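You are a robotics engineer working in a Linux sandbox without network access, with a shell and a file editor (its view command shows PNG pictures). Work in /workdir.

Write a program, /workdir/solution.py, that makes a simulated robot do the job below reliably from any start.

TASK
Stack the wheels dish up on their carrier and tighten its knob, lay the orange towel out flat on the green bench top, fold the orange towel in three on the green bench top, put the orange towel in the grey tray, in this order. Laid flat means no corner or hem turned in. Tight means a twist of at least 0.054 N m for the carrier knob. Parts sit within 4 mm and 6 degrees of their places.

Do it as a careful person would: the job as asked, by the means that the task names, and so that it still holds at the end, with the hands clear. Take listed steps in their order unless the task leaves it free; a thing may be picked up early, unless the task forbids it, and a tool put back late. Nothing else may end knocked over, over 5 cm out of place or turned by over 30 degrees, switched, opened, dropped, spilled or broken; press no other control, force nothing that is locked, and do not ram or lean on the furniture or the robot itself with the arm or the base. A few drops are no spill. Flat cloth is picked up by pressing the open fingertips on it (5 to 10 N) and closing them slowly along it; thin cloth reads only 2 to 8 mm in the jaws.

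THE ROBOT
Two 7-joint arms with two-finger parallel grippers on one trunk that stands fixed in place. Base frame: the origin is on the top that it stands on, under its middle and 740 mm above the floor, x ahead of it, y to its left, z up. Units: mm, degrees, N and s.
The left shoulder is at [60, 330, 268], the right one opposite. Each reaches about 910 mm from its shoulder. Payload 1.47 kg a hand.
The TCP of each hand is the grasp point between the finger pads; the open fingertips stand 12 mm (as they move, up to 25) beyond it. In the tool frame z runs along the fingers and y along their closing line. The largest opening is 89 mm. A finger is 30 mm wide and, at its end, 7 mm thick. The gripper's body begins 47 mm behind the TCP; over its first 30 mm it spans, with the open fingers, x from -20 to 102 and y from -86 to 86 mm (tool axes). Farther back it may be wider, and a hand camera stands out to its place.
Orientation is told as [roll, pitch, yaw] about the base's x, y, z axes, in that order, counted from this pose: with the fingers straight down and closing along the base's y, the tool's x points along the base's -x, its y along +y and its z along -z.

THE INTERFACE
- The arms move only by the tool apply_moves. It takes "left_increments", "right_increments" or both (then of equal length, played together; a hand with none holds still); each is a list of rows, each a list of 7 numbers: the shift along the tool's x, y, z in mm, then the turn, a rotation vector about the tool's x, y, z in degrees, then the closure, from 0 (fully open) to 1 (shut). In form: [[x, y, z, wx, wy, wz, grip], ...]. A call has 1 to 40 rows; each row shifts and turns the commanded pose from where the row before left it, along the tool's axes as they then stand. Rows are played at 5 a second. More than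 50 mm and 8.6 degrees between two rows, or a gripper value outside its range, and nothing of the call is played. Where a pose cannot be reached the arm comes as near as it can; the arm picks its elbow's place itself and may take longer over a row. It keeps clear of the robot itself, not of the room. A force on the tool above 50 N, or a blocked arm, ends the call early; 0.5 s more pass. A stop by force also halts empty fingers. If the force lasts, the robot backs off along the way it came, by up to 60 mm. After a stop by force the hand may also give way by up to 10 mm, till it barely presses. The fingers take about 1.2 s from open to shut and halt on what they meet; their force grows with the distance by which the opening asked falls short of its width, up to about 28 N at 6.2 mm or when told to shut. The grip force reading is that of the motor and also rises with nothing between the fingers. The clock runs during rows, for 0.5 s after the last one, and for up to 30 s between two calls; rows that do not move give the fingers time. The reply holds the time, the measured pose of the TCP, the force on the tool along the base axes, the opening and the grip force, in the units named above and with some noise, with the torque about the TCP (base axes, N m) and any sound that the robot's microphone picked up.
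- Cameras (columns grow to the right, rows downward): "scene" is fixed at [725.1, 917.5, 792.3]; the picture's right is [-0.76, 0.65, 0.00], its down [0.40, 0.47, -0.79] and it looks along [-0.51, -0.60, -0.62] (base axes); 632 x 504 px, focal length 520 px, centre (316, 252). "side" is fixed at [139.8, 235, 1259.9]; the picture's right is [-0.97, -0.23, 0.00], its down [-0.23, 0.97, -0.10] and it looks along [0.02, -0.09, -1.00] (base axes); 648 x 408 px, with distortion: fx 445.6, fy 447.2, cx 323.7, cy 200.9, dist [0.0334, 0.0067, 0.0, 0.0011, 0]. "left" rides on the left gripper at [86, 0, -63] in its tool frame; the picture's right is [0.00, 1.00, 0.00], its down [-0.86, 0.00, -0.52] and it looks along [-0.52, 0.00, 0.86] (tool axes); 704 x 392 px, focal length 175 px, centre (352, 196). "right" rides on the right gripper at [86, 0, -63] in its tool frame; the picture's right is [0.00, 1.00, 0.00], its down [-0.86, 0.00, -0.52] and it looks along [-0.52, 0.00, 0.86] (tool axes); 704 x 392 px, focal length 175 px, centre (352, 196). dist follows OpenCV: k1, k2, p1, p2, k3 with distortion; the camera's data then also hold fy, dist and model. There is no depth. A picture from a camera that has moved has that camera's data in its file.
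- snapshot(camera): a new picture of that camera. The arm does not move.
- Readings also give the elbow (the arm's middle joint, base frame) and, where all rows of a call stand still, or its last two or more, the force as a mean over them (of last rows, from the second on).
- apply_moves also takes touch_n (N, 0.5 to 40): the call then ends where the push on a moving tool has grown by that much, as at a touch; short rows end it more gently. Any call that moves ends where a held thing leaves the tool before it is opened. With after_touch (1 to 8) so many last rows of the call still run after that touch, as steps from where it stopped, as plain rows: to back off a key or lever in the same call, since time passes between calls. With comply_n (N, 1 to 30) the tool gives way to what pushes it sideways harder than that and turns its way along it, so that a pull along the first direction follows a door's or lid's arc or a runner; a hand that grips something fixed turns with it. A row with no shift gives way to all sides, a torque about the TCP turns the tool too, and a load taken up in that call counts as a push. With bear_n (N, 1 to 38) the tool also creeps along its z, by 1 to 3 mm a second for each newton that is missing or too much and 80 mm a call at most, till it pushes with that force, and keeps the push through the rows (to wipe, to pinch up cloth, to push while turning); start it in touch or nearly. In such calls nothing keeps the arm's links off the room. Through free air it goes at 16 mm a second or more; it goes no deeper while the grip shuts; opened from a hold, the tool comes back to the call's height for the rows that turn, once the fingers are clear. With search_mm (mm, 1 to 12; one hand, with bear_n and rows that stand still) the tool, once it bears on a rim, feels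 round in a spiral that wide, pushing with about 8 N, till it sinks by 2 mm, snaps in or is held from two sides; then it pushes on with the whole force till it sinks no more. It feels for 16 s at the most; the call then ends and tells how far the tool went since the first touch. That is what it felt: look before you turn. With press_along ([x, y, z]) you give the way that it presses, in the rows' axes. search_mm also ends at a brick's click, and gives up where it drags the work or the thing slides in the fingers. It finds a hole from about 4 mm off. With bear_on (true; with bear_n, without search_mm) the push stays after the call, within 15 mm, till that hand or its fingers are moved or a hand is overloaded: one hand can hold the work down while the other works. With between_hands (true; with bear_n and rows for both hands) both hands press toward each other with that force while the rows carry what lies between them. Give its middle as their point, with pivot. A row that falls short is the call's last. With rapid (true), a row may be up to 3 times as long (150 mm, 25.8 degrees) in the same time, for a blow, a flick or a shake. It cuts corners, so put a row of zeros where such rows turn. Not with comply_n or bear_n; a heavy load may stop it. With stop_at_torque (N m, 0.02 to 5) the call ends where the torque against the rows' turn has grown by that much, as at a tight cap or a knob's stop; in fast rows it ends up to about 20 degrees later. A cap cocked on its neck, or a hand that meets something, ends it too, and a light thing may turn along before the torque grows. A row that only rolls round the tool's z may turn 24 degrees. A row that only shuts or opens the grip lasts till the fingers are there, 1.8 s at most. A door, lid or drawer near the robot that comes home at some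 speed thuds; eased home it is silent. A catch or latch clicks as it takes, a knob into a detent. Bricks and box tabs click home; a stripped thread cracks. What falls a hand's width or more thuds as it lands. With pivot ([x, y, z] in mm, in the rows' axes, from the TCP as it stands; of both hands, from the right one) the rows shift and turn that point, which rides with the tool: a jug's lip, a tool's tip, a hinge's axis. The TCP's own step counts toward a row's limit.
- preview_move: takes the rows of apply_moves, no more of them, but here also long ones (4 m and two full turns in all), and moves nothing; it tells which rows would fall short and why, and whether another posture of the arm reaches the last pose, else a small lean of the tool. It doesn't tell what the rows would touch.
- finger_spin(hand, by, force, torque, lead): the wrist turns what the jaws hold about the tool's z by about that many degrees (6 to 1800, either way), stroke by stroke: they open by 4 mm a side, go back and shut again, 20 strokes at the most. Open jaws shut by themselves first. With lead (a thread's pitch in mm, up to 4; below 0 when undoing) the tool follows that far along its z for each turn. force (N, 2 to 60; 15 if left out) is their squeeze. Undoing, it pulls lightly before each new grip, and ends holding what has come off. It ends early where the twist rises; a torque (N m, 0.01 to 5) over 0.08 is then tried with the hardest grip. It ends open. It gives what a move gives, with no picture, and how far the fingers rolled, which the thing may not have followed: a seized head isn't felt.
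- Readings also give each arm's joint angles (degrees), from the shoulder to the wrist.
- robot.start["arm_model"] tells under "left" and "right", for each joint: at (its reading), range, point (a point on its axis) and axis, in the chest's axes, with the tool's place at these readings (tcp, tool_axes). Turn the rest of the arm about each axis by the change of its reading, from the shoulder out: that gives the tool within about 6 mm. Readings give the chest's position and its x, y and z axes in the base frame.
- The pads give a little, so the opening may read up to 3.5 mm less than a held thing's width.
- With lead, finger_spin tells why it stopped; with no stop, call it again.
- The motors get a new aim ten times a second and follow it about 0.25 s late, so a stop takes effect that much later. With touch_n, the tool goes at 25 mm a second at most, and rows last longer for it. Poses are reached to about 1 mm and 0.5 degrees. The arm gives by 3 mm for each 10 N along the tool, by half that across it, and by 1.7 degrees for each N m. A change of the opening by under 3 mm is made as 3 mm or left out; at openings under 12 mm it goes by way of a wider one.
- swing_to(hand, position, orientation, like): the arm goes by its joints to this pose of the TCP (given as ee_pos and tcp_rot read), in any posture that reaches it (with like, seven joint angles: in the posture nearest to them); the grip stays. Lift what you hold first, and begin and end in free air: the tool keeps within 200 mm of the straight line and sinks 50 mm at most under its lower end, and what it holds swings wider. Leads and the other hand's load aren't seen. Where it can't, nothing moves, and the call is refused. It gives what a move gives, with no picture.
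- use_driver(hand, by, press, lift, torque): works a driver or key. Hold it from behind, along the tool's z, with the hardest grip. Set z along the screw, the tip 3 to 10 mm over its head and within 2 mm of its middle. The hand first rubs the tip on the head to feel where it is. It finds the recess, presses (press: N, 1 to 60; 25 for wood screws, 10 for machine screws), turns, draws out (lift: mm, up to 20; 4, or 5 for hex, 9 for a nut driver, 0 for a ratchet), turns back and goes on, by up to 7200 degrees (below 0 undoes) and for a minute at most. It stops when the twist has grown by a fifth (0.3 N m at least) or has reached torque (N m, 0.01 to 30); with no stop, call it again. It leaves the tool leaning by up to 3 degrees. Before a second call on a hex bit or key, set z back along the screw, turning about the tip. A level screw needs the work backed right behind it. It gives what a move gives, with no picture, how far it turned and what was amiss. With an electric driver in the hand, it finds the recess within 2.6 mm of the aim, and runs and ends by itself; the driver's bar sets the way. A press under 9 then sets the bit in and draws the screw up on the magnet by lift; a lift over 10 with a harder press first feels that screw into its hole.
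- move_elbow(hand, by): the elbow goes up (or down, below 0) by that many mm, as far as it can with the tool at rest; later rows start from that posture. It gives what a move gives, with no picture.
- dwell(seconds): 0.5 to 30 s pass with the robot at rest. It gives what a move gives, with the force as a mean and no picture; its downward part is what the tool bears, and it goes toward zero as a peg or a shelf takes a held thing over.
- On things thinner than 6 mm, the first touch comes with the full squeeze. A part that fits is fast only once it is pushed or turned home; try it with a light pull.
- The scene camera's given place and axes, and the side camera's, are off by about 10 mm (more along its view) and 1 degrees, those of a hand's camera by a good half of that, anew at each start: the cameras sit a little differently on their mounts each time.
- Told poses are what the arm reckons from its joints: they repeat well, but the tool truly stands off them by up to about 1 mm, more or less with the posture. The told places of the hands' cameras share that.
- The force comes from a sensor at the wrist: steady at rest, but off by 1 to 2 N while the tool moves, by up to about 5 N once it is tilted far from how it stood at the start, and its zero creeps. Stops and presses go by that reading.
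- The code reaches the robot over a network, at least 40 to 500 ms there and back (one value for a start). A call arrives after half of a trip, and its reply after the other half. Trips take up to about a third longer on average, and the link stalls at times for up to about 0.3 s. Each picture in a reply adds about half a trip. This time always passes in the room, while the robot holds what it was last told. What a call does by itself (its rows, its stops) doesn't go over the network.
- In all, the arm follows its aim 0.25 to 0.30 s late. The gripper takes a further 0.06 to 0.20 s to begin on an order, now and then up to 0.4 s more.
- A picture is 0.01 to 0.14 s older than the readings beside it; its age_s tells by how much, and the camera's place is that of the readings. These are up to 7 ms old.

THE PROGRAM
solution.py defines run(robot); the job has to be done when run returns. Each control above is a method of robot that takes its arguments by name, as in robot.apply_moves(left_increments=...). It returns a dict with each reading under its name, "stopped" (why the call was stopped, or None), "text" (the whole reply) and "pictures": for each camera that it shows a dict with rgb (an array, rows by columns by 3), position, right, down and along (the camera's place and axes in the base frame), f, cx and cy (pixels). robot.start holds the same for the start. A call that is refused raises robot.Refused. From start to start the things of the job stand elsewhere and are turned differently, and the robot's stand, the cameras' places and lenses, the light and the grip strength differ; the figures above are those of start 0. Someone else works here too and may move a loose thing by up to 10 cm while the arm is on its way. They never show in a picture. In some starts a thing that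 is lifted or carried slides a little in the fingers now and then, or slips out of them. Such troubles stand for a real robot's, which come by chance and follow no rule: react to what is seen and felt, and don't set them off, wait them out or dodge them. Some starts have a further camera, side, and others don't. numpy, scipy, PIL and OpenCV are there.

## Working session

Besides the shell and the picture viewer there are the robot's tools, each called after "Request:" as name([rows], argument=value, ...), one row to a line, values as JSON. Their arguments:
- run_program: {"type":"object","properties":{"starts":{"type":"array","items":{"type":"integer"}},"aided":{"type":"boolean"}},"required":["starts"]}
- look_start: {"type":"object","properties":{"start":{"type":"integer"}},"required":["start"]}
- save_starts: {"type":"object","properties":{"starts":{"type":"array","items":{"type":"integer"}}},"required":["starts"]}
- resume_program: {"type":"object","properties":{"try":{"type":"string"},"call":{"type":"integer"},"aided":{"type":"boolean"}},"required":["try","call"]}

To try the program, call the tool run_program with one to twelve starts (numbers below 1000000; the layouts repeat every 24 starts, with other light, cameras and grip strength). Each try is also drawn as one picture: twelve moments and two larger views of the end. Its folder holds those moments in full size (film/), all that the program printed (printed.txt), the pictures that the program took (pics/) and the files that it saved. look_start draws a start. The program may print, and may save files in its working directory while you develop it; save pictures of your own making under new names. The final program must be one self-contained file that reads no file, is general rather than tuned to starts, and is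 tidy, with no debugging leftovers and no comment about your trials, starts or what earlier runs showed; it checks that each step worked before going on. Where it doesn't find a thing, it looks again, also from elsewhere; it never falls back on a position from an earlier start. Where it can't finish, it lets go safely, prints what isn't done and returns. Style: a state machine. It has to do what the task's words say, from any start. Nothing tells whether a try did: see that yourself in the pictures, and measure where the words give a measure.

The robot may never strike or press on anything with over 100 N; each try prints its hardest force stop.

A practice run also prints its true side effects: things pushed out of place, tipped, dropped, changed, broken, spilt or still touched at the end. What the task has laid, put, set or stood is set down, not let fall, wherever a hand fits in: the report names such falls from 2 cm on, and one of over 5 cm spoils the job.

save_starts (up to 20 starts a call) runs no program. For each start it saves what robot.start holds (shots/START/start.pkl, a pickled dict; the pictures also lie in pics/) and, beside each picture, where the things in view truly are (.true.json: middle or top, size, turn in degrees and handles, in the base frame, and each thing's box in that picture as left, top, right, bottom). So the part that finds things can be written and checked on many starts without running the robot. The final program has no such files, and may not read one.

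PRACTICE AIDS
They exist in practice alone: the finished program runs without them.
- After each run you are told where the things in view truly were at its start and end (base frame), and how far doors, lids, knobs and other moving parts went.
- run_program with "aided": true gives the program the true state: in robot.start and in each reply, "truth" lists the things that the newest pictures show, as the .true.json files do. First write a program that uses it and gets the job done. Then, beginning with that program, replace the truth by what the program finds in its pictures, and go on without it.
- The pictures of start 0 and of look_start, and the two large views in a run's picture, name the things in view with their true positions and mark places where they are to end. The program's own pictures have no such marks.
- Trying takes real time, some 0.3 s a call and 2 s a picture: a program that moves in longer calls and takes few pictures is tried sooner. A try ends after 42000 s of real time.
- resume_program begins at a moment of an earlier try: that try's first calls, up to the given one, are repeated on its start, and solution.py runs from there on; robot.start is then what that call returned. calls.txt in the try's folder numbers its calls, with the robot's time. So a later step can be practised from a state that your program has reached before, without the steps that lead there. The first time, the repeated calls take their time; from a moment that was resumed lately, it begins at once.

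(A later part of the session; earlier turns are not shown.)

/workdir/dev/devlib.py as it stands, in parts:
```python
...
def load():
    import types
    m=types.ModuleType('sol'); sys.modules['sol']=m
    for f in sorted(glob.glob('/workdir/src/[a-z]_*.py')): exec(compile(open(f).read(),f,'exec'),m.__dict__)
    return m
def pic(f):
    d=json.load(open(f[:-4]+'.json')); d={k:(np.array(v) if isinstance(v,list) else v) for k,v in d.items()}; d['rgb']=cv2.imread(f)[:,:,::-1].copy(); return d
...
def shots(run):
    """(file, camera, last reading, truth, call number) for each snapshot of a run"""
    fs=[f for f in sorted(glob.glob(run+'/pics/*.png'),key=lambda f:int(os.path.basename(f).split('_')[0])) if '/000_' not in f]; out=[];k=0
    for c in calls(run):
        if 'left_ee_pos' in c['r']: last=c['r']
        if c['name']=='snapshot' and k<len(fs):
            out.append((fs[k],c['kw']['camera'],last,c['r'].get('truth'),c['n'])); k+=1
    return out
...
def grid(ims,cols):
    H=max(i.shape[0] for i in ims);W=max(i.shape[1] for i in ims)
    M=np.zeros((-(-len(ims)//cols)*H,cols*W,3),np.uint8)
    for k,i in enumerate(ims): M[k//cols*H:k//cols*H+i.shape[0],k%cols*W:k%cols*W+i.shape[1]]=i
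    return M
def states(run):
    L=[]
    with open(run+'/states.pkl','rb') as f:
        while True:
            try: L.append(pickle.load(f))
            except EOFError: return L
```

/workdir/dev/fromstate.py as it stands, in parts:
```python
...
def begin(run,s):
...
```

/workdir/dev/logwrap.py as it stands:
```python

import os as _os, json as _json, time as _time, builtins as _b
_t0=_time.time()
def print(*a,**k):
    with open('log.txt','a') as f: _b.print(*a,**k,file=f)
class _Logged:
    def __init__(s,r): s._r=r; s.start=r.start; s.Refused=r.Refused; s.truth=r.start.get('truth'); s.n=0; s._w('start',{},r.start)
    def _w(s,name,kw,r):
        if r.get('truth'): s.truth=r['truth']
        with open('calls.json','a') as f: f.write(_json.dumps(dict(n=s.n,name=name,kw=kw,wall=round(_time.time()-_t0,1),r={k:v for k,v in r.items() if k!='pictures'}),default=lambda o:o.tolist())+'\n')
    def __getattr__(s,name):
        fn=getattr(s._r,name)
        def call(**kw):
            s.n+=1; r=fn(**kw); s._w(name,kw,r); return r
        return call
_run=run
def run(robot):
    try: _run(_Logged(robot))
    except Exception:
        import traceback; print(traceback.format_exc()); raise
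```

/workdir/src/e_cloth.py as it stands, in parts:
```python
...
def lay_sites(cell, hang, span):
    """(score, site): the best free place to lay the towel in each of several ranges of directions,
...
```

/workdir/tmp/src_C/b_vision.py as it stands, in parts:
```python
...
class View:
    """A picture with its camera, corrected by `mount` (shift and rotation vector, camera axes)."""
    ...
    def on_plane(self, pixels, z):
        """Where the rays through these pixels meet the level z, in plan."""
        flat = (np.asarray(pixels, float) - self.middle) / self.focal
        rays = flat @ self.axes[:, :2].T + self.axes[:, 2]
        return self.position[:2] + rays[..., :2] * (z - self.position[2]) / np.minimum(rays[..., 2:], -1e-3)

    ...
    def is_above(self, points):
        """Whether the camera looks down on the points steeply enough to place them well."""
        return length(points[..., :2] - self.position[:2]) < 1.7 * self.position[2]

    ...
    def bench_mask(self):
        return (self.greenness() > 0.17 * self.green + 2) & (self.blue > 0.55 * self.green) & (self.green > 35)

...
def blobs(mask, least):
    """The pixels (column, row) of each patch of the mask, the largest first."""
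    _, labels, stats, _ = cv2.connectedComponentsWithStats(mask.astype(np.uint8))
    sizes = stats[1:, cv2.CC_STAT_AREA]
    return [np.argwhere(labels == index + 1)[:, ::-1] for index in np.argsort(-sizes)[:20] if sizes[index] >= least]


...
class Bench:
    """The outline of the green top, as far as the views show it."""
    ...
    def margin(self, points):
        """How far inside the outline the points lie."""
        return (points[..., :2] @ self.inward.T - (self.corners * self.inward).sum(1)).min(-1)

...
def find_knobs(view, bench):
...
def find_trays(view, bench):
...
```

View /workdir/tmp/a.png

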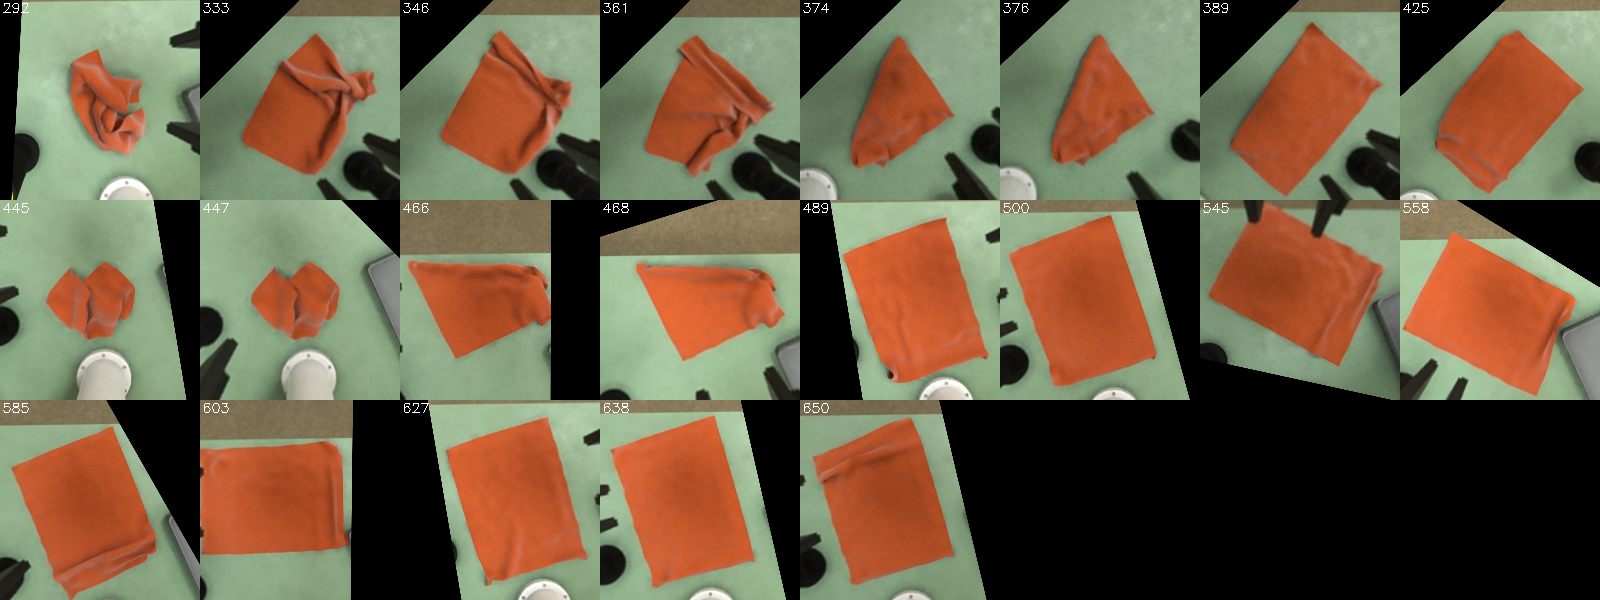

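```bash
cd /workdir && python3 - <<'EOF'
import sys; sys.path.insert(0,'/workdir/dev')
from fromstate import *
S.print=lambda *a:None
run='/workdir/runs/063_start70'
for s in [s for s in states(run) if s['state']=='LAY_TOWEL'][2:8]:
    job,state,F=begin(run,s); c=job.cell
    print(s['n'],'wheels',np.round(c.wheels).tolist(),'knob',c.knob,'strays',np.round(c.strays).tolist(),'tray',c.tray.centre.round(),'bench',c.bench.low.round(),c.bench.high.round())
    print('   ',[(round(sc),*site.centre.astype(int).tolist(),int(site.angle)) for sc,site in S.lay_sites(c,356.,254.)])
EOF
grep -n "site" runs/063_start70/log.txt | head -6; grep -n "def find_knobs" -A22 src/b_vision.py; sed -n 215,275p src/d_wheels.py
```

```text
309 wheels [] knob None strays [] tray [ 207. -620.] bench [-189. -875.] [548. 438.]
    [(49, 305, 80, -45), (29, 315, 65, -25), (16, 325, 105, -5), (1, 330, 135, 10), (35, 305, 145, 55), (38, 380, -55, 85), (42, 385, -50, 90)]
321 wheels [] knob None strays [] tray [ 207. -620.] bench [-189. -875.] [548. 438.]
    [(50, 305, 80, -45), (29, 315, 65, -25), (16, 325, 105, -5), (2, 330, 135, 10), (35, 305, 145, 55), (38, 380, -55, 85), (42, 385, -50, 90)]
336 wheels [] knob None strays [] tray [ 207. -620.] bench [-189. -875.] [548. 438.]
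    [(49, 305, 80, -45), (28, 315, 65, -25), (16, 325, 105, -5), (2, 330, 135, 10), (36, 295, 160, 55), (36, 380, -55, 85), (41, 385, -50, 90)]
350 wheels [] knob None strays [] tray [ 207. -620.] bench [-189. -875.] [548. 438.]
    [(50, 305, 80, -45), (29, 315, 65, -25), (16, 325, 105, -5), (2, 330, 135, 10), (35, 305, 145, 55), (37, 380, -55, 85), (42, 385, -50, 90)]
384 wheels [] knob [  35.4 -163.3] strays [] tray [307. 119.] bench [ -170. -1023.] [549. 434.]
    [(-125, 325, -285, -55), (-66, 330, -320, -10), (-8, 335, -290, 5), (-2, 330, -285, 10), (-21, 320, -260, 30), (-32, 345, -275, 70), (-65, 395, -270, 90)]
404 wheels [] knob [  35.4 -163.3] strays [] tray [307. 119.] bench [ -170. -1023.] [549. 434.]
    [(-122, 325, -285, -55), (-63, 330, -320, -10), (-4, 330, -295, 5), (1, 330, -285, 10), (-18, 320, -260, 30), (-29, 345, -275, 70), (-63, 390, -270, 90)]
77:DEV site [305.  80. -45. 158.]
90:DEV site [305.  80. -45. 204.]
103:DEV site [305.  80. -45. 218.]
116:DEV site [305.  80. -45.   0.]
128:DEV site [305.  80. -45. 189.]
141:DEV site [305.  80. -45. 138.]
235:def find_knobs(view, bench):
236-    fits = []
237-    for patch in blobs(view.knob_mask(), 15):
238-        points = view.on_plane(patch, KNOB_HEIGHT - 4.0)
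239-        if bench.margin(points.mean(0)) > -10 and 18 < np.ptp(points, axis=0).max() < 75:
240-            fit = fit_knob(view, points.mean(0))
241-            red = ring_share(view, view.knob_mask(), fit.centre, 8.0, KNOB_HEIGHT - 4.0)
242-            on_hub = ring_share(view, view.hub_mask(), fit.centre, 24.0, KNOB_HEIGHT)
243-            if fit.share > 0.45 and -4.5 < fit.grown < 2.5 and red > 0.7 and on_hub < 0.3:
244-                fits.append(fit)
245-    return fits
246-
247-
248-def wheel_topple(view, centre):
249-    """By how many quarter turns a wheel is off dish up: the dish is bright, its hollow back is shaded."""
250-    yellow = view.red + view.green - 2 * view.blue
251-    rim = max(ring_share(view, yellow, centre, radius, HUB_HEIGHT) for radius in (20.0, 21.0, 22.0, 23.0))
252-    return 0 if ring_share(view, yellow, centre, 15.0, HUB_HEIGHT) > 0.83 * rim else 2
253-
254-
255-def knob_topple(view, centre):
256-    """By how many quarter turns the knob is off upright, going by where its bore lies in a slanting view."""
257-    places = level_grid(centre - 10.0, centre + 10.1, 0.5, KNOB_HEIGHT)
            if self.underside() < tip_level - 2.5:
                return True
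            tip_level = np.clip(self.underside(), tip_level, level + 2.0)
        return False

    def let_go(self, rise):
        hand, opening = self.grasp.hand, min(2 * self.grasp.part.radius + 22.0, OPEN)
        self.arms.move(hand, self.arms.aim[hand], raised(self.arms.aim[hand], rise), opening=opening, step=25.0)

    # States.

    def check_carrier(self):
        cell = self.cell
        view = cell.look_down_on([cell.carrier], 205.0, hands=[self.grasp.hand] if self.grasp else HANDS)
        if not cell.see_carrier(view):
            raise Setback("the carrier is not where it was")
        if cell.stacked == WHEEL_COUNT and knob_sits_on(view, cell.carrier):
            return State.CHECK_TOWEL if self.knob_is_tight else State.TIGHTEN_KNOB
        cell.stacked, self.knob_is_tight = count_stack(view, cell.carrier), False
        if cell.stacked + len(cell.wheels) < WHEEL_COUNT and cell.strays:
            return State.RETRIEVE_WHEEL
        if cell.stacked < WHEEL_COUNT and not cell.wheels:
            raise Setback("no loose wheel is in view")
        if cell.stacked == WHEEL_COUNT and cell.knob is None:
            raise Setback("the knob is not in view")
        return State.PICK_PART

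    def retrieve_wheel(self):
        """Take up a wheel that has fallen on its edge or onto something, so as to set it down level."""
        cell, arms = self.cell, self.arms
        stray = cell.see_stray(cell.strays.pop(0))
        if stray is None:
            return State.CHECK_CARRIER
        merit, self.grasp, pose = max(self.stray_grasps(*stray), key=lambda option: option[0])
        print("DEV retrieve", round(merit), self.grasp[1:], pose.round())
        if merit < -80.0:
            raise Setback("the fallen wheel is out of reach")
        hand, self.toppled = self.grasp.hand, None
        self.attempts[attempt_key(self.grasp, stray[0][:2])] += 1
        cell.go({hand: raised(backed_off(pose, 45.0), 60.0)}, opening=OPEN)
        arms.settle(hand, backed_off(pose, 45.0))
        arms.move(hand, backed_off(arms.aim[hand], -45.0), step=5.0, touch_n=4.0)
        arms.grip(hand, 0.0)
        arms.move(hand, raised(backed_off(arms.aim[hand], 10.0), 15.0), raised(backed_off(pose, 20.0), 110.0), step=12.0)
        return State.SET_ASIDE

    def pick_part(self):
        cell, arms = self.cell, self.arms
        grasp, place, direct = self.choose_grasp()
        part, hand = grasp.part, grasp.hand
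        heading = self.pick_heading(grasp, place)[1]
        self.attempts[attempt_key(grasp, place)] += 1
        cell.go({hand: grasp_pose(grasp, place, 42.0, heading)}, opening=part.opening)
        seen, quarters = (cell.see_wheel if part is WHEEL else cell.see_knob)(hand, place)
        if length(seen - place) > 9.0:
            return State.PICK_PART
        axis = self.toppled.axis if self.toppled and quarters == 1 else None
        self.toppled = Toppled(part, seen, quarters, axis) if quarters else None
        if self.toppled and (part is WHEEL or grasp.tilt == 0.0) and self.plan_turn(self.toppled)[0] > 0.0:
            return State.TURN_OVER
        self.grasp, pose = grasp, grasp_pose(grasp, seen, 0.0, heading)
```

```bash
cd /workdir && sed -n 1,160p src/b_vision.py | grep -n "def .*mask" -A9 | cut -c1-140; grep -n "def find_trays" -B32 -A30 src/b_vision.py; sed -n 141,160p runs/063_start70/log.txt | cut -c1-160; python3 - <<'EOF'
import sys; sys.path.insert(0,'/workdir/dev')
from devlib import *
m=load(); run='/workdir/runs/063_start70'
s=[s for s in states(run) if s['n']==384][0]; mt=dict((a[1],b[1]) for a,b in s['cell']['hand_eye'][2]['mount'][2])
SH=[x for x in shots(run) if 358<x[4]<376]; ims=[]
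V=[m.View(pic(f),np.array(mt[cam])) for f,cam,*_ in SH]; B=m.Bench(V[-6:-2])
for (f,cam,last,tr,n),v in zip(SH,V):
    print(n,f[-14:],v.position.round(),[(t.centre.round(),round(t.angle),round(t.share,2),round(t.grown,1)) for t in m.find_trays(v,B)],[k.centre.round() for k in m.find_knobs(v,B)],m.Bench([v]).low.round()); ims.append(cv2.imread(f))
cv2.imwrite('tmp/a.png',grid(ims,2))
EOF
```

```text
62:    def bench_mask(self):
63-        return (self.greenness() > 0.17 * self.green + 2) & (self.blue > 0.55 * self.green) & (self.green > 35)
64-
65:    def hub_mask(self):
66-        return (self.blue < 0.72 * self.green - 8) & (self.green > 0.8 * self.red) & (self.green < 1.1 * self.red)
67-
68:    def knob_mask(self):
69-        return (self.warmth() > 0.28) & (self.green - self.blue < 0.16 * (self.red - self.blue))
70-
71:    def dark_mask(self):
72-        return ~self.bench_mask() & ~self.towel_mask() & (self.green < 135)
73-
74:    def towel_mask(self):
75-        return self.warmth() > 0.15
76-
77-
78-def told_place(picture):
79-    axes = np.column_stack([picture["right"], picture["down"], picture["along"]])
80-    return np.array(picture["position"], float), axes
81-
82-
83-def mounted(position, axes, mount):
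--
87:def blobs(mask, least):
88-    """The pixels (column, row) of each patch of the mask, the largest first."""
89-    _, labels, stats, _ = cv2.connectedComponentsWithStats(mask.astype(np.uint8))
90-    sizes = stats[1:, cv2.CC_STAT_AREA]
91-    return [np.argwhere(labels == index + 1)[:, ::-1] for index in np.argsort(-sizes)[:20] if sizes[index] >= least]
92-
93-
94-def level_grid(low, high, cell, z):
95-    x, y = np.meshgrid(np.arange(low[0], high[0], cell), np.arange(low[1], high[1], cell))
96-    return np.stack([x, y, np.full_like(x, z)], -1)
313-    cell = 3.0
314-    grid = level_grid(bench.low, bench.high, cell, 0.0)
315-    dark = view.dark_mask()
316-    covered = np.minimum(view.sample(dark, grid, 0.0), view.sample(dark, grid + [0, 0, FOOT_HEIGHT], 0.0))
317-    match = shape_match(covered * (bench.margin(grid) > 0), Block((0, 0), FOOT_RADIUS - 2.0, 0.0), cell)
318-    places = list(grid[(match == cv2.dilate(match, np.ones((15, 15)))) & (match > 0.55) & view.shows(grid)][:12])
319-    places += [fit.centre for count in range(WHEEL_COUNT) for fit in find_hubs(view, bench, hub_level(count + 1))]
320-    fits = [fit_foot(view, place) for place in places
321-            if min(block.gap(place) for block in TRUNK + PEDESTALS) > FOOT_RADIUS - 10]
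322-    return [fit for fit in fits if is_foot(view, fit, 0.57)]
323-
324-
325-def find_towels(view, bench):
326-    fits = []
327-    for patch in blobs(view.towel_mask(), 300):
328-        points = view.on_plane(patch, 10.0)
329-        points = points[bench.margin(points) > 0]
330-        if len(points) > len(patch) / 2 and cv2.contourArea(cv2.convexHull(points.astype(np.float32))) > 6000.0:
331-            fits.append(Fit(points.mean(0), 0.0, 0.0, min(len(points) / 8000.0, 1.0)))
332-    return fits
333-
334-
335-def tray_outline(tray):
336-    return Block(tray.centre, 0.0, TRAY_HEIGHT, (TRAY_LENGTH / 2, TRAY_WIDTH / 2), tray.angle)
337-
338-
339-def tray_walls(tray):
340-    sides = ((TRAY_LENGTH, TRAY_WIDTH), (TRAY_WIDTH, TRAY_LENGTH)) * 2
341-    return [Block(tray.centre + compass(tray.angle + 90.0 * index) * (across / 2 - 2.5), 3.0, TRAY_HEIGHT,
342-                  (2.5, along / 2), tray.angle + 90.0 * index) for index, (across, along) in enumerate(sides)]
343-
344-
345:def find_trays(view, bench):
346-    cell = 6.0
347-    grid = level_grid(bench.low, bench.high, cell, TRAY_HEIGHT - 5)
348-    grey = ~view.bench_mask() & (view.green > 40) & (np.abs(view.red - view.blue) < 0.3 * view.green)
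349-    evidence = view.sample(grey + 0.6 * view.towel_mask() - view.bench_mask(), grid, 0.0) * (bench.margin(grid) > 0)
350-    best = (-math.inf, None, None)
351-    for angle in np.arange(-90.0, 90.0, 4.0):
352-        match = shape_match(evidence, tray_outline(Fit((0, 0), angle, 0.0, 0.0)), cell)
353-        if match.max() > best[0]:
354-            best = (match.max(), grid.reshape(-1, 3)[match.argmax()], angle)
355-    fit = fit_prism(view, -150 * view.greenness() / (view.green + 20), oblong_rim(TRAY_LENGTH, TRAY_WIDTH),
356-                    (0.0, TRAY_HEIGHT), best[1], best[2], reach=20.0)
357-    return [fit] if best[0] > 1.1 and fit.share > 0.5 and abs(fit.grown) < 8.0 else []
358-
359-
360-Corner = namedtuple("Corner", "point inward angle arms merit index")
361-Oblong = namedtuple("Oblong", "centre angle length width")
362-
363-
364-def oblong_corners(oblong, inset=0.0):
365-    """Far left, far right, near left and near right corner, looking along the oblong's angle."""
366-    half = np.array([oblong.length, oblong.width]) / 2 - inset
367-    return oblong.centre + turned(np.array([(1, 1), (1, -1), (-1, 1), (-1, -1)]) * half, oblong.angle)
368-
369-
370-class Outline:
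371-    """The towel's outline in plan, counterclockwise, as one view shows it."""
372-
373-    STEP = 2.0
374-
375-    def __init__(self, view, near, z=2.0):
DEV site [305.  80. -45. 138.]
DEV side same 135 plain 57
DEV carry -2.3 [305.  80. 371.  45. 138.]
DEV shake [70, 70] [3.1, 2.8]
DEV carry -5.2 [173. 212.   4.  45. 138.]
DEV CHECK_TOWEL 354 731.1 4 [184.14535036 -86.36495166]
CHECK_TOWEL: there is no clear way for the arm
DEV FREE_HANDS 354 731.1 4 [184.14535036 -86.36495166]
DEV SURVEY 357 737.7 4 [184.14535036 -86.36495166]
SURVEY: there is no clear way for the arm
DEV FREE_HANDS 357 737.7 4 [184.14535036 -86.36495166]
DEV SURVEY 360 742.9 4 [184.14535036 -86.36495166]
SURVEY: an arm fell short
DEV FREE_HANDS 361 744.5 4 [184.14535036 -86.36495166]
DEV SURVEY 364 748.5 4 [184.14535036 -86.36495166]
DEV CHECK_TOWEL 372 769.2 4 [182.61068145 -89.81505697]
DEV outline [302. 129. -41. 339. 222.  76.] True
DEV LIFT_TOWEL 375 777.2 4 [182.61068145 -89.81505697]
DEV corners 1 [(np.float64(2.5), -801), (np.float64(2.0), -734), (np.float64(1.1), -732), (np.float64(1.0), -734), (np.float64(0.4), -775), (np.float64(3.7), -6
DEV pinch [array([302., 129.,  28.,  90.,   0.,   0.])]
368 s/418_left.png [494. 399. 385.] [] [] [-160.  -65.]
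369 /419_right.png [494. -58. 390.] [(array([300., 113.]), -42, np.float64(0.53), np.float64(-3.1))] [] [-168. -720.]
371 s/421_left.png [494.  68. 384.] [(array([307., 119.]), -42, np.float64(0.67), np.float64(-2.6))] [array([  35., -163.])] [-158. -390.]
372 /422_right.png [ 493. -388.  390.] [] [] [ -170. -1023.]
375 /425_right.png [401. 158. 315.] [] [] [-134. -376.]
```

View /workdir/tmp/a.png

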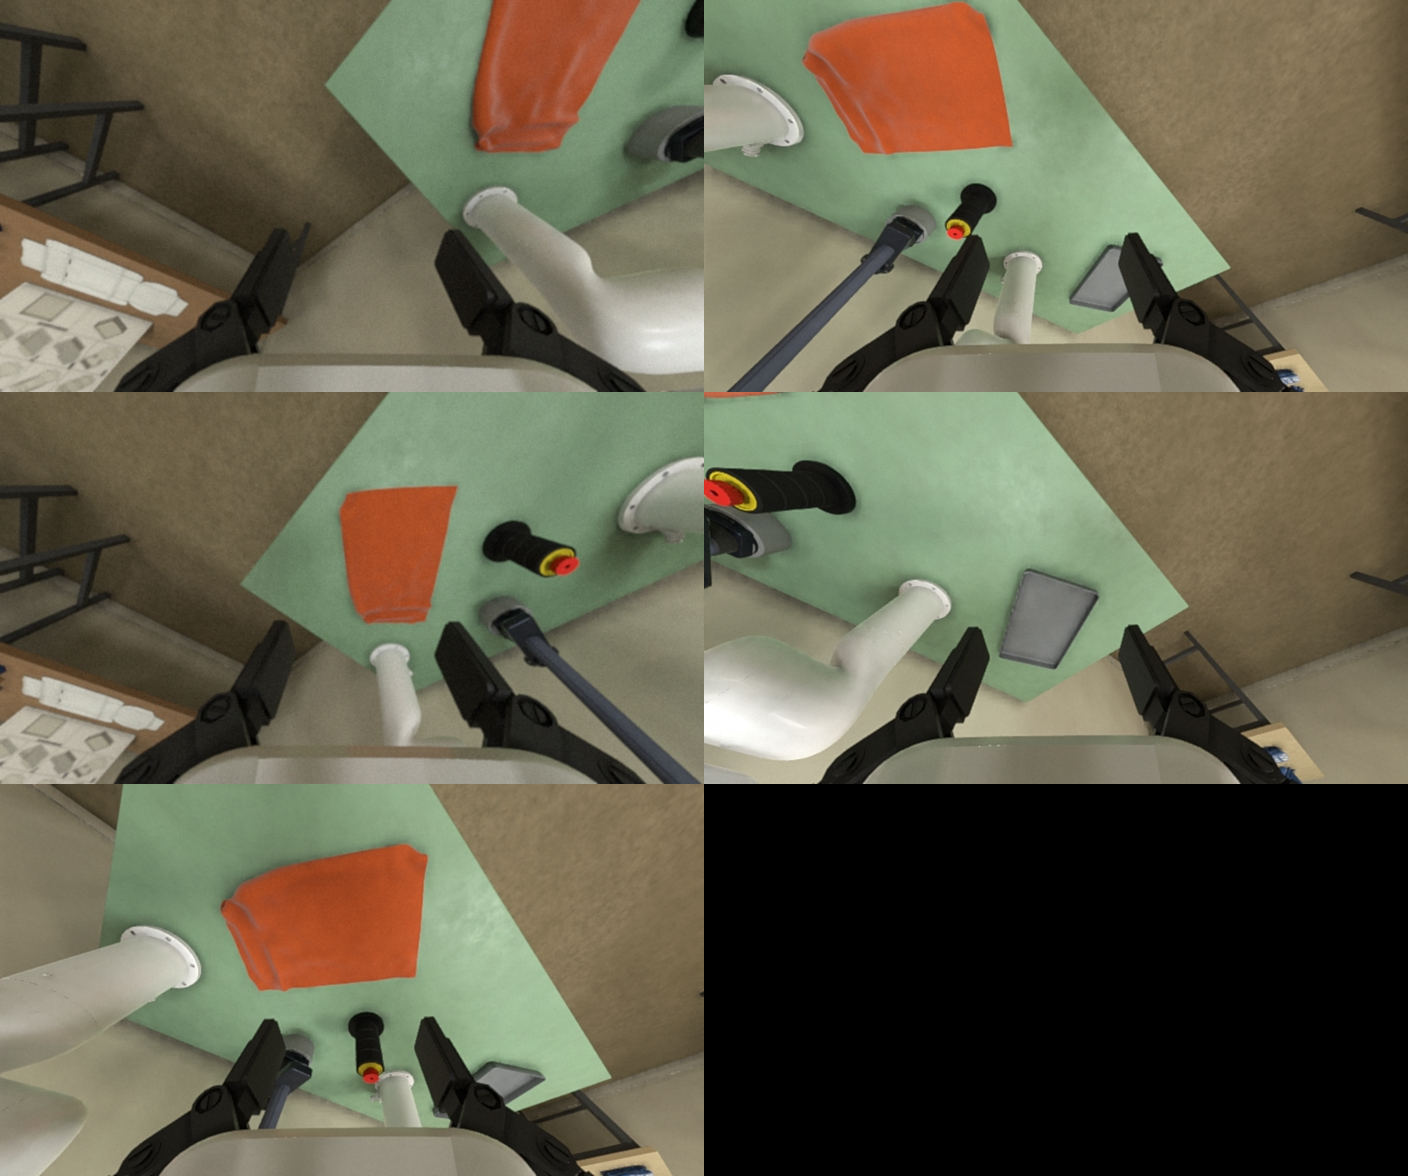

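```bash
cd /workdir && grep -n "def shape_match" -A14 src/b_vision.py; grep -n "def is_above" -A5 src/b_vision.py; grep -n "def oblong_rim" -A10 src/b_vision.py; python3 - <<'EOF'
import sys; sys.path.insert(0,'/workdir/dev')
from devlib import *
m=load(); run='/workdir/runs/063_start70'
s=[s for s in states(run) if s['n']==384][0]; mt=dict((a[1],b[1]) for a,b in s['cell']['hand_eye'][2]['mount'][2])
SH=shots(run); B0=m.Bench([m.View(pic(f),np.array(mt[cam])) for f,cam,*_ in SH[:4]])
V=[m.View(pic(f),np.array(mt[cam])) for f,cam,l,t,n in SH if 358<n<373]; B=m.Bench(V); v=V[3]
print(B0.low,B0.high,B0.area,B.area,m.find_trays(v,B0),m.find_trays(v,B))
im=np.ascontiguousarray(v.picture['rgb'][:,:,::-1]).copy(); mk=v.bench_mask(); im[mk]=(255,0,255)
for p in m.blobs(mk,1500):
    P=v.on_plane(p,0.); ok=v.is_above(P); far=p[ok&(B0.margin(P)<-20)]; print(len(p),len(far))
    for q in far: im[q[1],q[0]]=(0,255,255)
cv2.imwrite('tmp/a.png',cv2.resize(im,None,fx=1.6,fy=1.6))
EOF
```

```text
303:def shape_match(evidence, shape, cell):
304-    """At each cell of a plan, the mean evidence within the shape less that just around it."""
305-    reach = cell * math.ceil((length(np.array(shape.half)) + shape.radius + 22.0) / cell)
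306-    gap = shape.gap(level_grid((-reach, -reach), (reach + 1, reach + 1), cell, 0.0))
307-    inside, around = gap < 0, (gap >= 0) & (gap < 22.0)
308-    return cv2.filter2D(evidence, -1, inside / inside.sum() - around / around.sum(), borderType=cv2.BORDER_CONSTANT)
309-
310-
311-def find_carriers(view, bench):
312-    """Fits of the carrier's dark round foot, bare or under its wheels."""
313-    cell = 3.0
314-    grid = level_grid(bench.low, bench.high, cell, 0.0)
315-    dark = view.dark_mask()
316-    covered = np.minimum(view.sample(dark, grid, 0.0), view.sample(dark, grid + [0, 0, FOOT_HEIGHT], 0.0))
317-    match = shape_match(covered * (bench.margin(grid) > 0), Block((0, 0), FOOT_RADIUS - 2.0, 0.0), cell)
52:    def is_above(self, points):
53-        """Whether the camera looks down on the points steeply enough to place them well."""
54-        return length(points[..., :2] - self.position[:2]) < 1.7 * self.position[2]
55-
56-    def greenness(self):
57-        return np.clip(np.minimum(2 * self.green - self.red - self.blue, 5 * (self.green - self.red)), 0, None)
107:def oblong_rim(long_side, short_side):
108-    points, normals = [], []
109-    for angle in (0.0, 90.0, 180.0, 270.0):
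110-        for t in np.linspace(-0.85, 0.85, 22):
111-            points.append((compass(angle) + t * compass(angle + 90)) * [long_side / 2, short_side / 2])
112-            normals.append(compass(angle))
113-    return np.array(points), np.array(normals)
114-
115-
116-def fit_prism(view, feature, rim, heights, centre, angle=0.0, reach=8.0):
117-    """Fit the silhouette of an upright prism to where `feature` falls off most steeply outward."""
[-188.6 -875.1] [547.8 436.2] 936751.2072109511 936810.1326179837 [Fit(centre=array([ 206.5, -619.7]), angle=np.float64(24.68215252457589), grown=np.float64(-2.9036013968858843), share=np.float64(0.9545454545454546))] [Fit(centre=array([ 206.5, -619.7]), angle=np.float64(24.691959755078127), grown=np.float64(-2.9629202651802222), share=np.float64(0.9772727272727273))]
81633 277
2000 0
```

View /workdir/tmp/a.png

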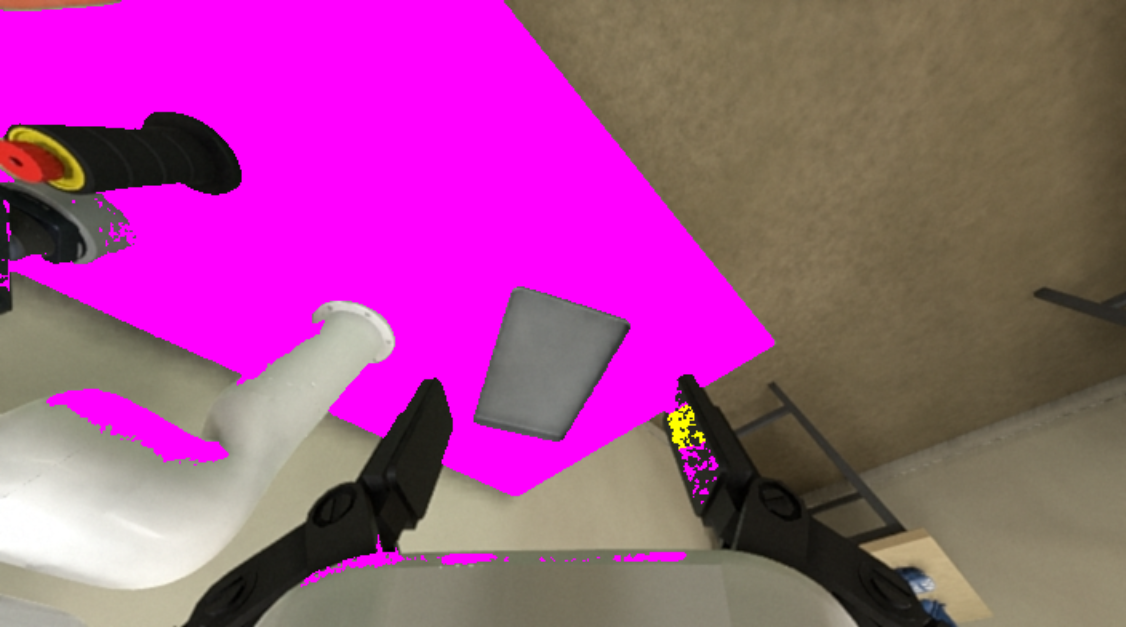

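```bash
cd /workdir && wc -l src/*.py && ls dev tmp | head -100 && cat dev/build.sh
```

```text
   509 src/a_core.py
   483 src/b_vision.py
   290 src/c_cell.py
   432 src/d_wheels.py
   353 src/e_cloth.py
   428 src/f_towel.py
    93 src/z_run.py
  2588 total
dev:
askew.py
at.py
base0.py
brief.py
build.sh
camerr.py
chain.py
chiral.py
corner.py
devlib.py
dry.py
dryall.sh
dryx.py
e1.py
e2.py
e3.py
e4.py
e5.py
ear.py
ed.py
endpics.py
ends.py
fake.py
fakebot.py
falls.py
flats.py
fling_opt.py
folded.py
foldmove.py
fromstate.py
hangpics.py
held.py
jumps.py
knob.py
known.py
leans.py
leant.py
lifts.py
liftstat.py
logwrap.py
missstat.py
mont.py
mounts.json
ops.py
parts.py
pinch.py
plan.py
planview.py
recorner.py
reflat.py
remount.py
repick.py
replay.py
resume.py
rooms.py
rs.py
scooph.py
scoops.py
scoopstat.py
seq.py
share.py
short.py
show.py
slips.py
sn.py
spin.py
states.py
story.py
stowlean.py
stowpics.py
stows.py
stowseq.py
stowtab.py
stowways.py
stray.py
strays.py
tale.py
threads.py
tops.py
tops2.py
traypath.py
traypics.py
trays.py
tuck.py
turns.py
u0.py
u1.py
ub.sh
ul.sh
upics.py
vis.py
wallfit.py
walls.py
x10.py
x11.py
x12.py
x13.py
x14.py
x15.py
#!/bin/bash
# build.sh dev|final
cd /workdir
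if [ "$1" = final ]; then cat src/[a-z]_*.py | grep -v '"DEV\|# DEV' > solution.py; else cat src/[a-z]_*.py dev/logwrap.py dev/states.py $2 > solution.py; fi
python3 -m py_compile solution.py && wc -l solution.py
```

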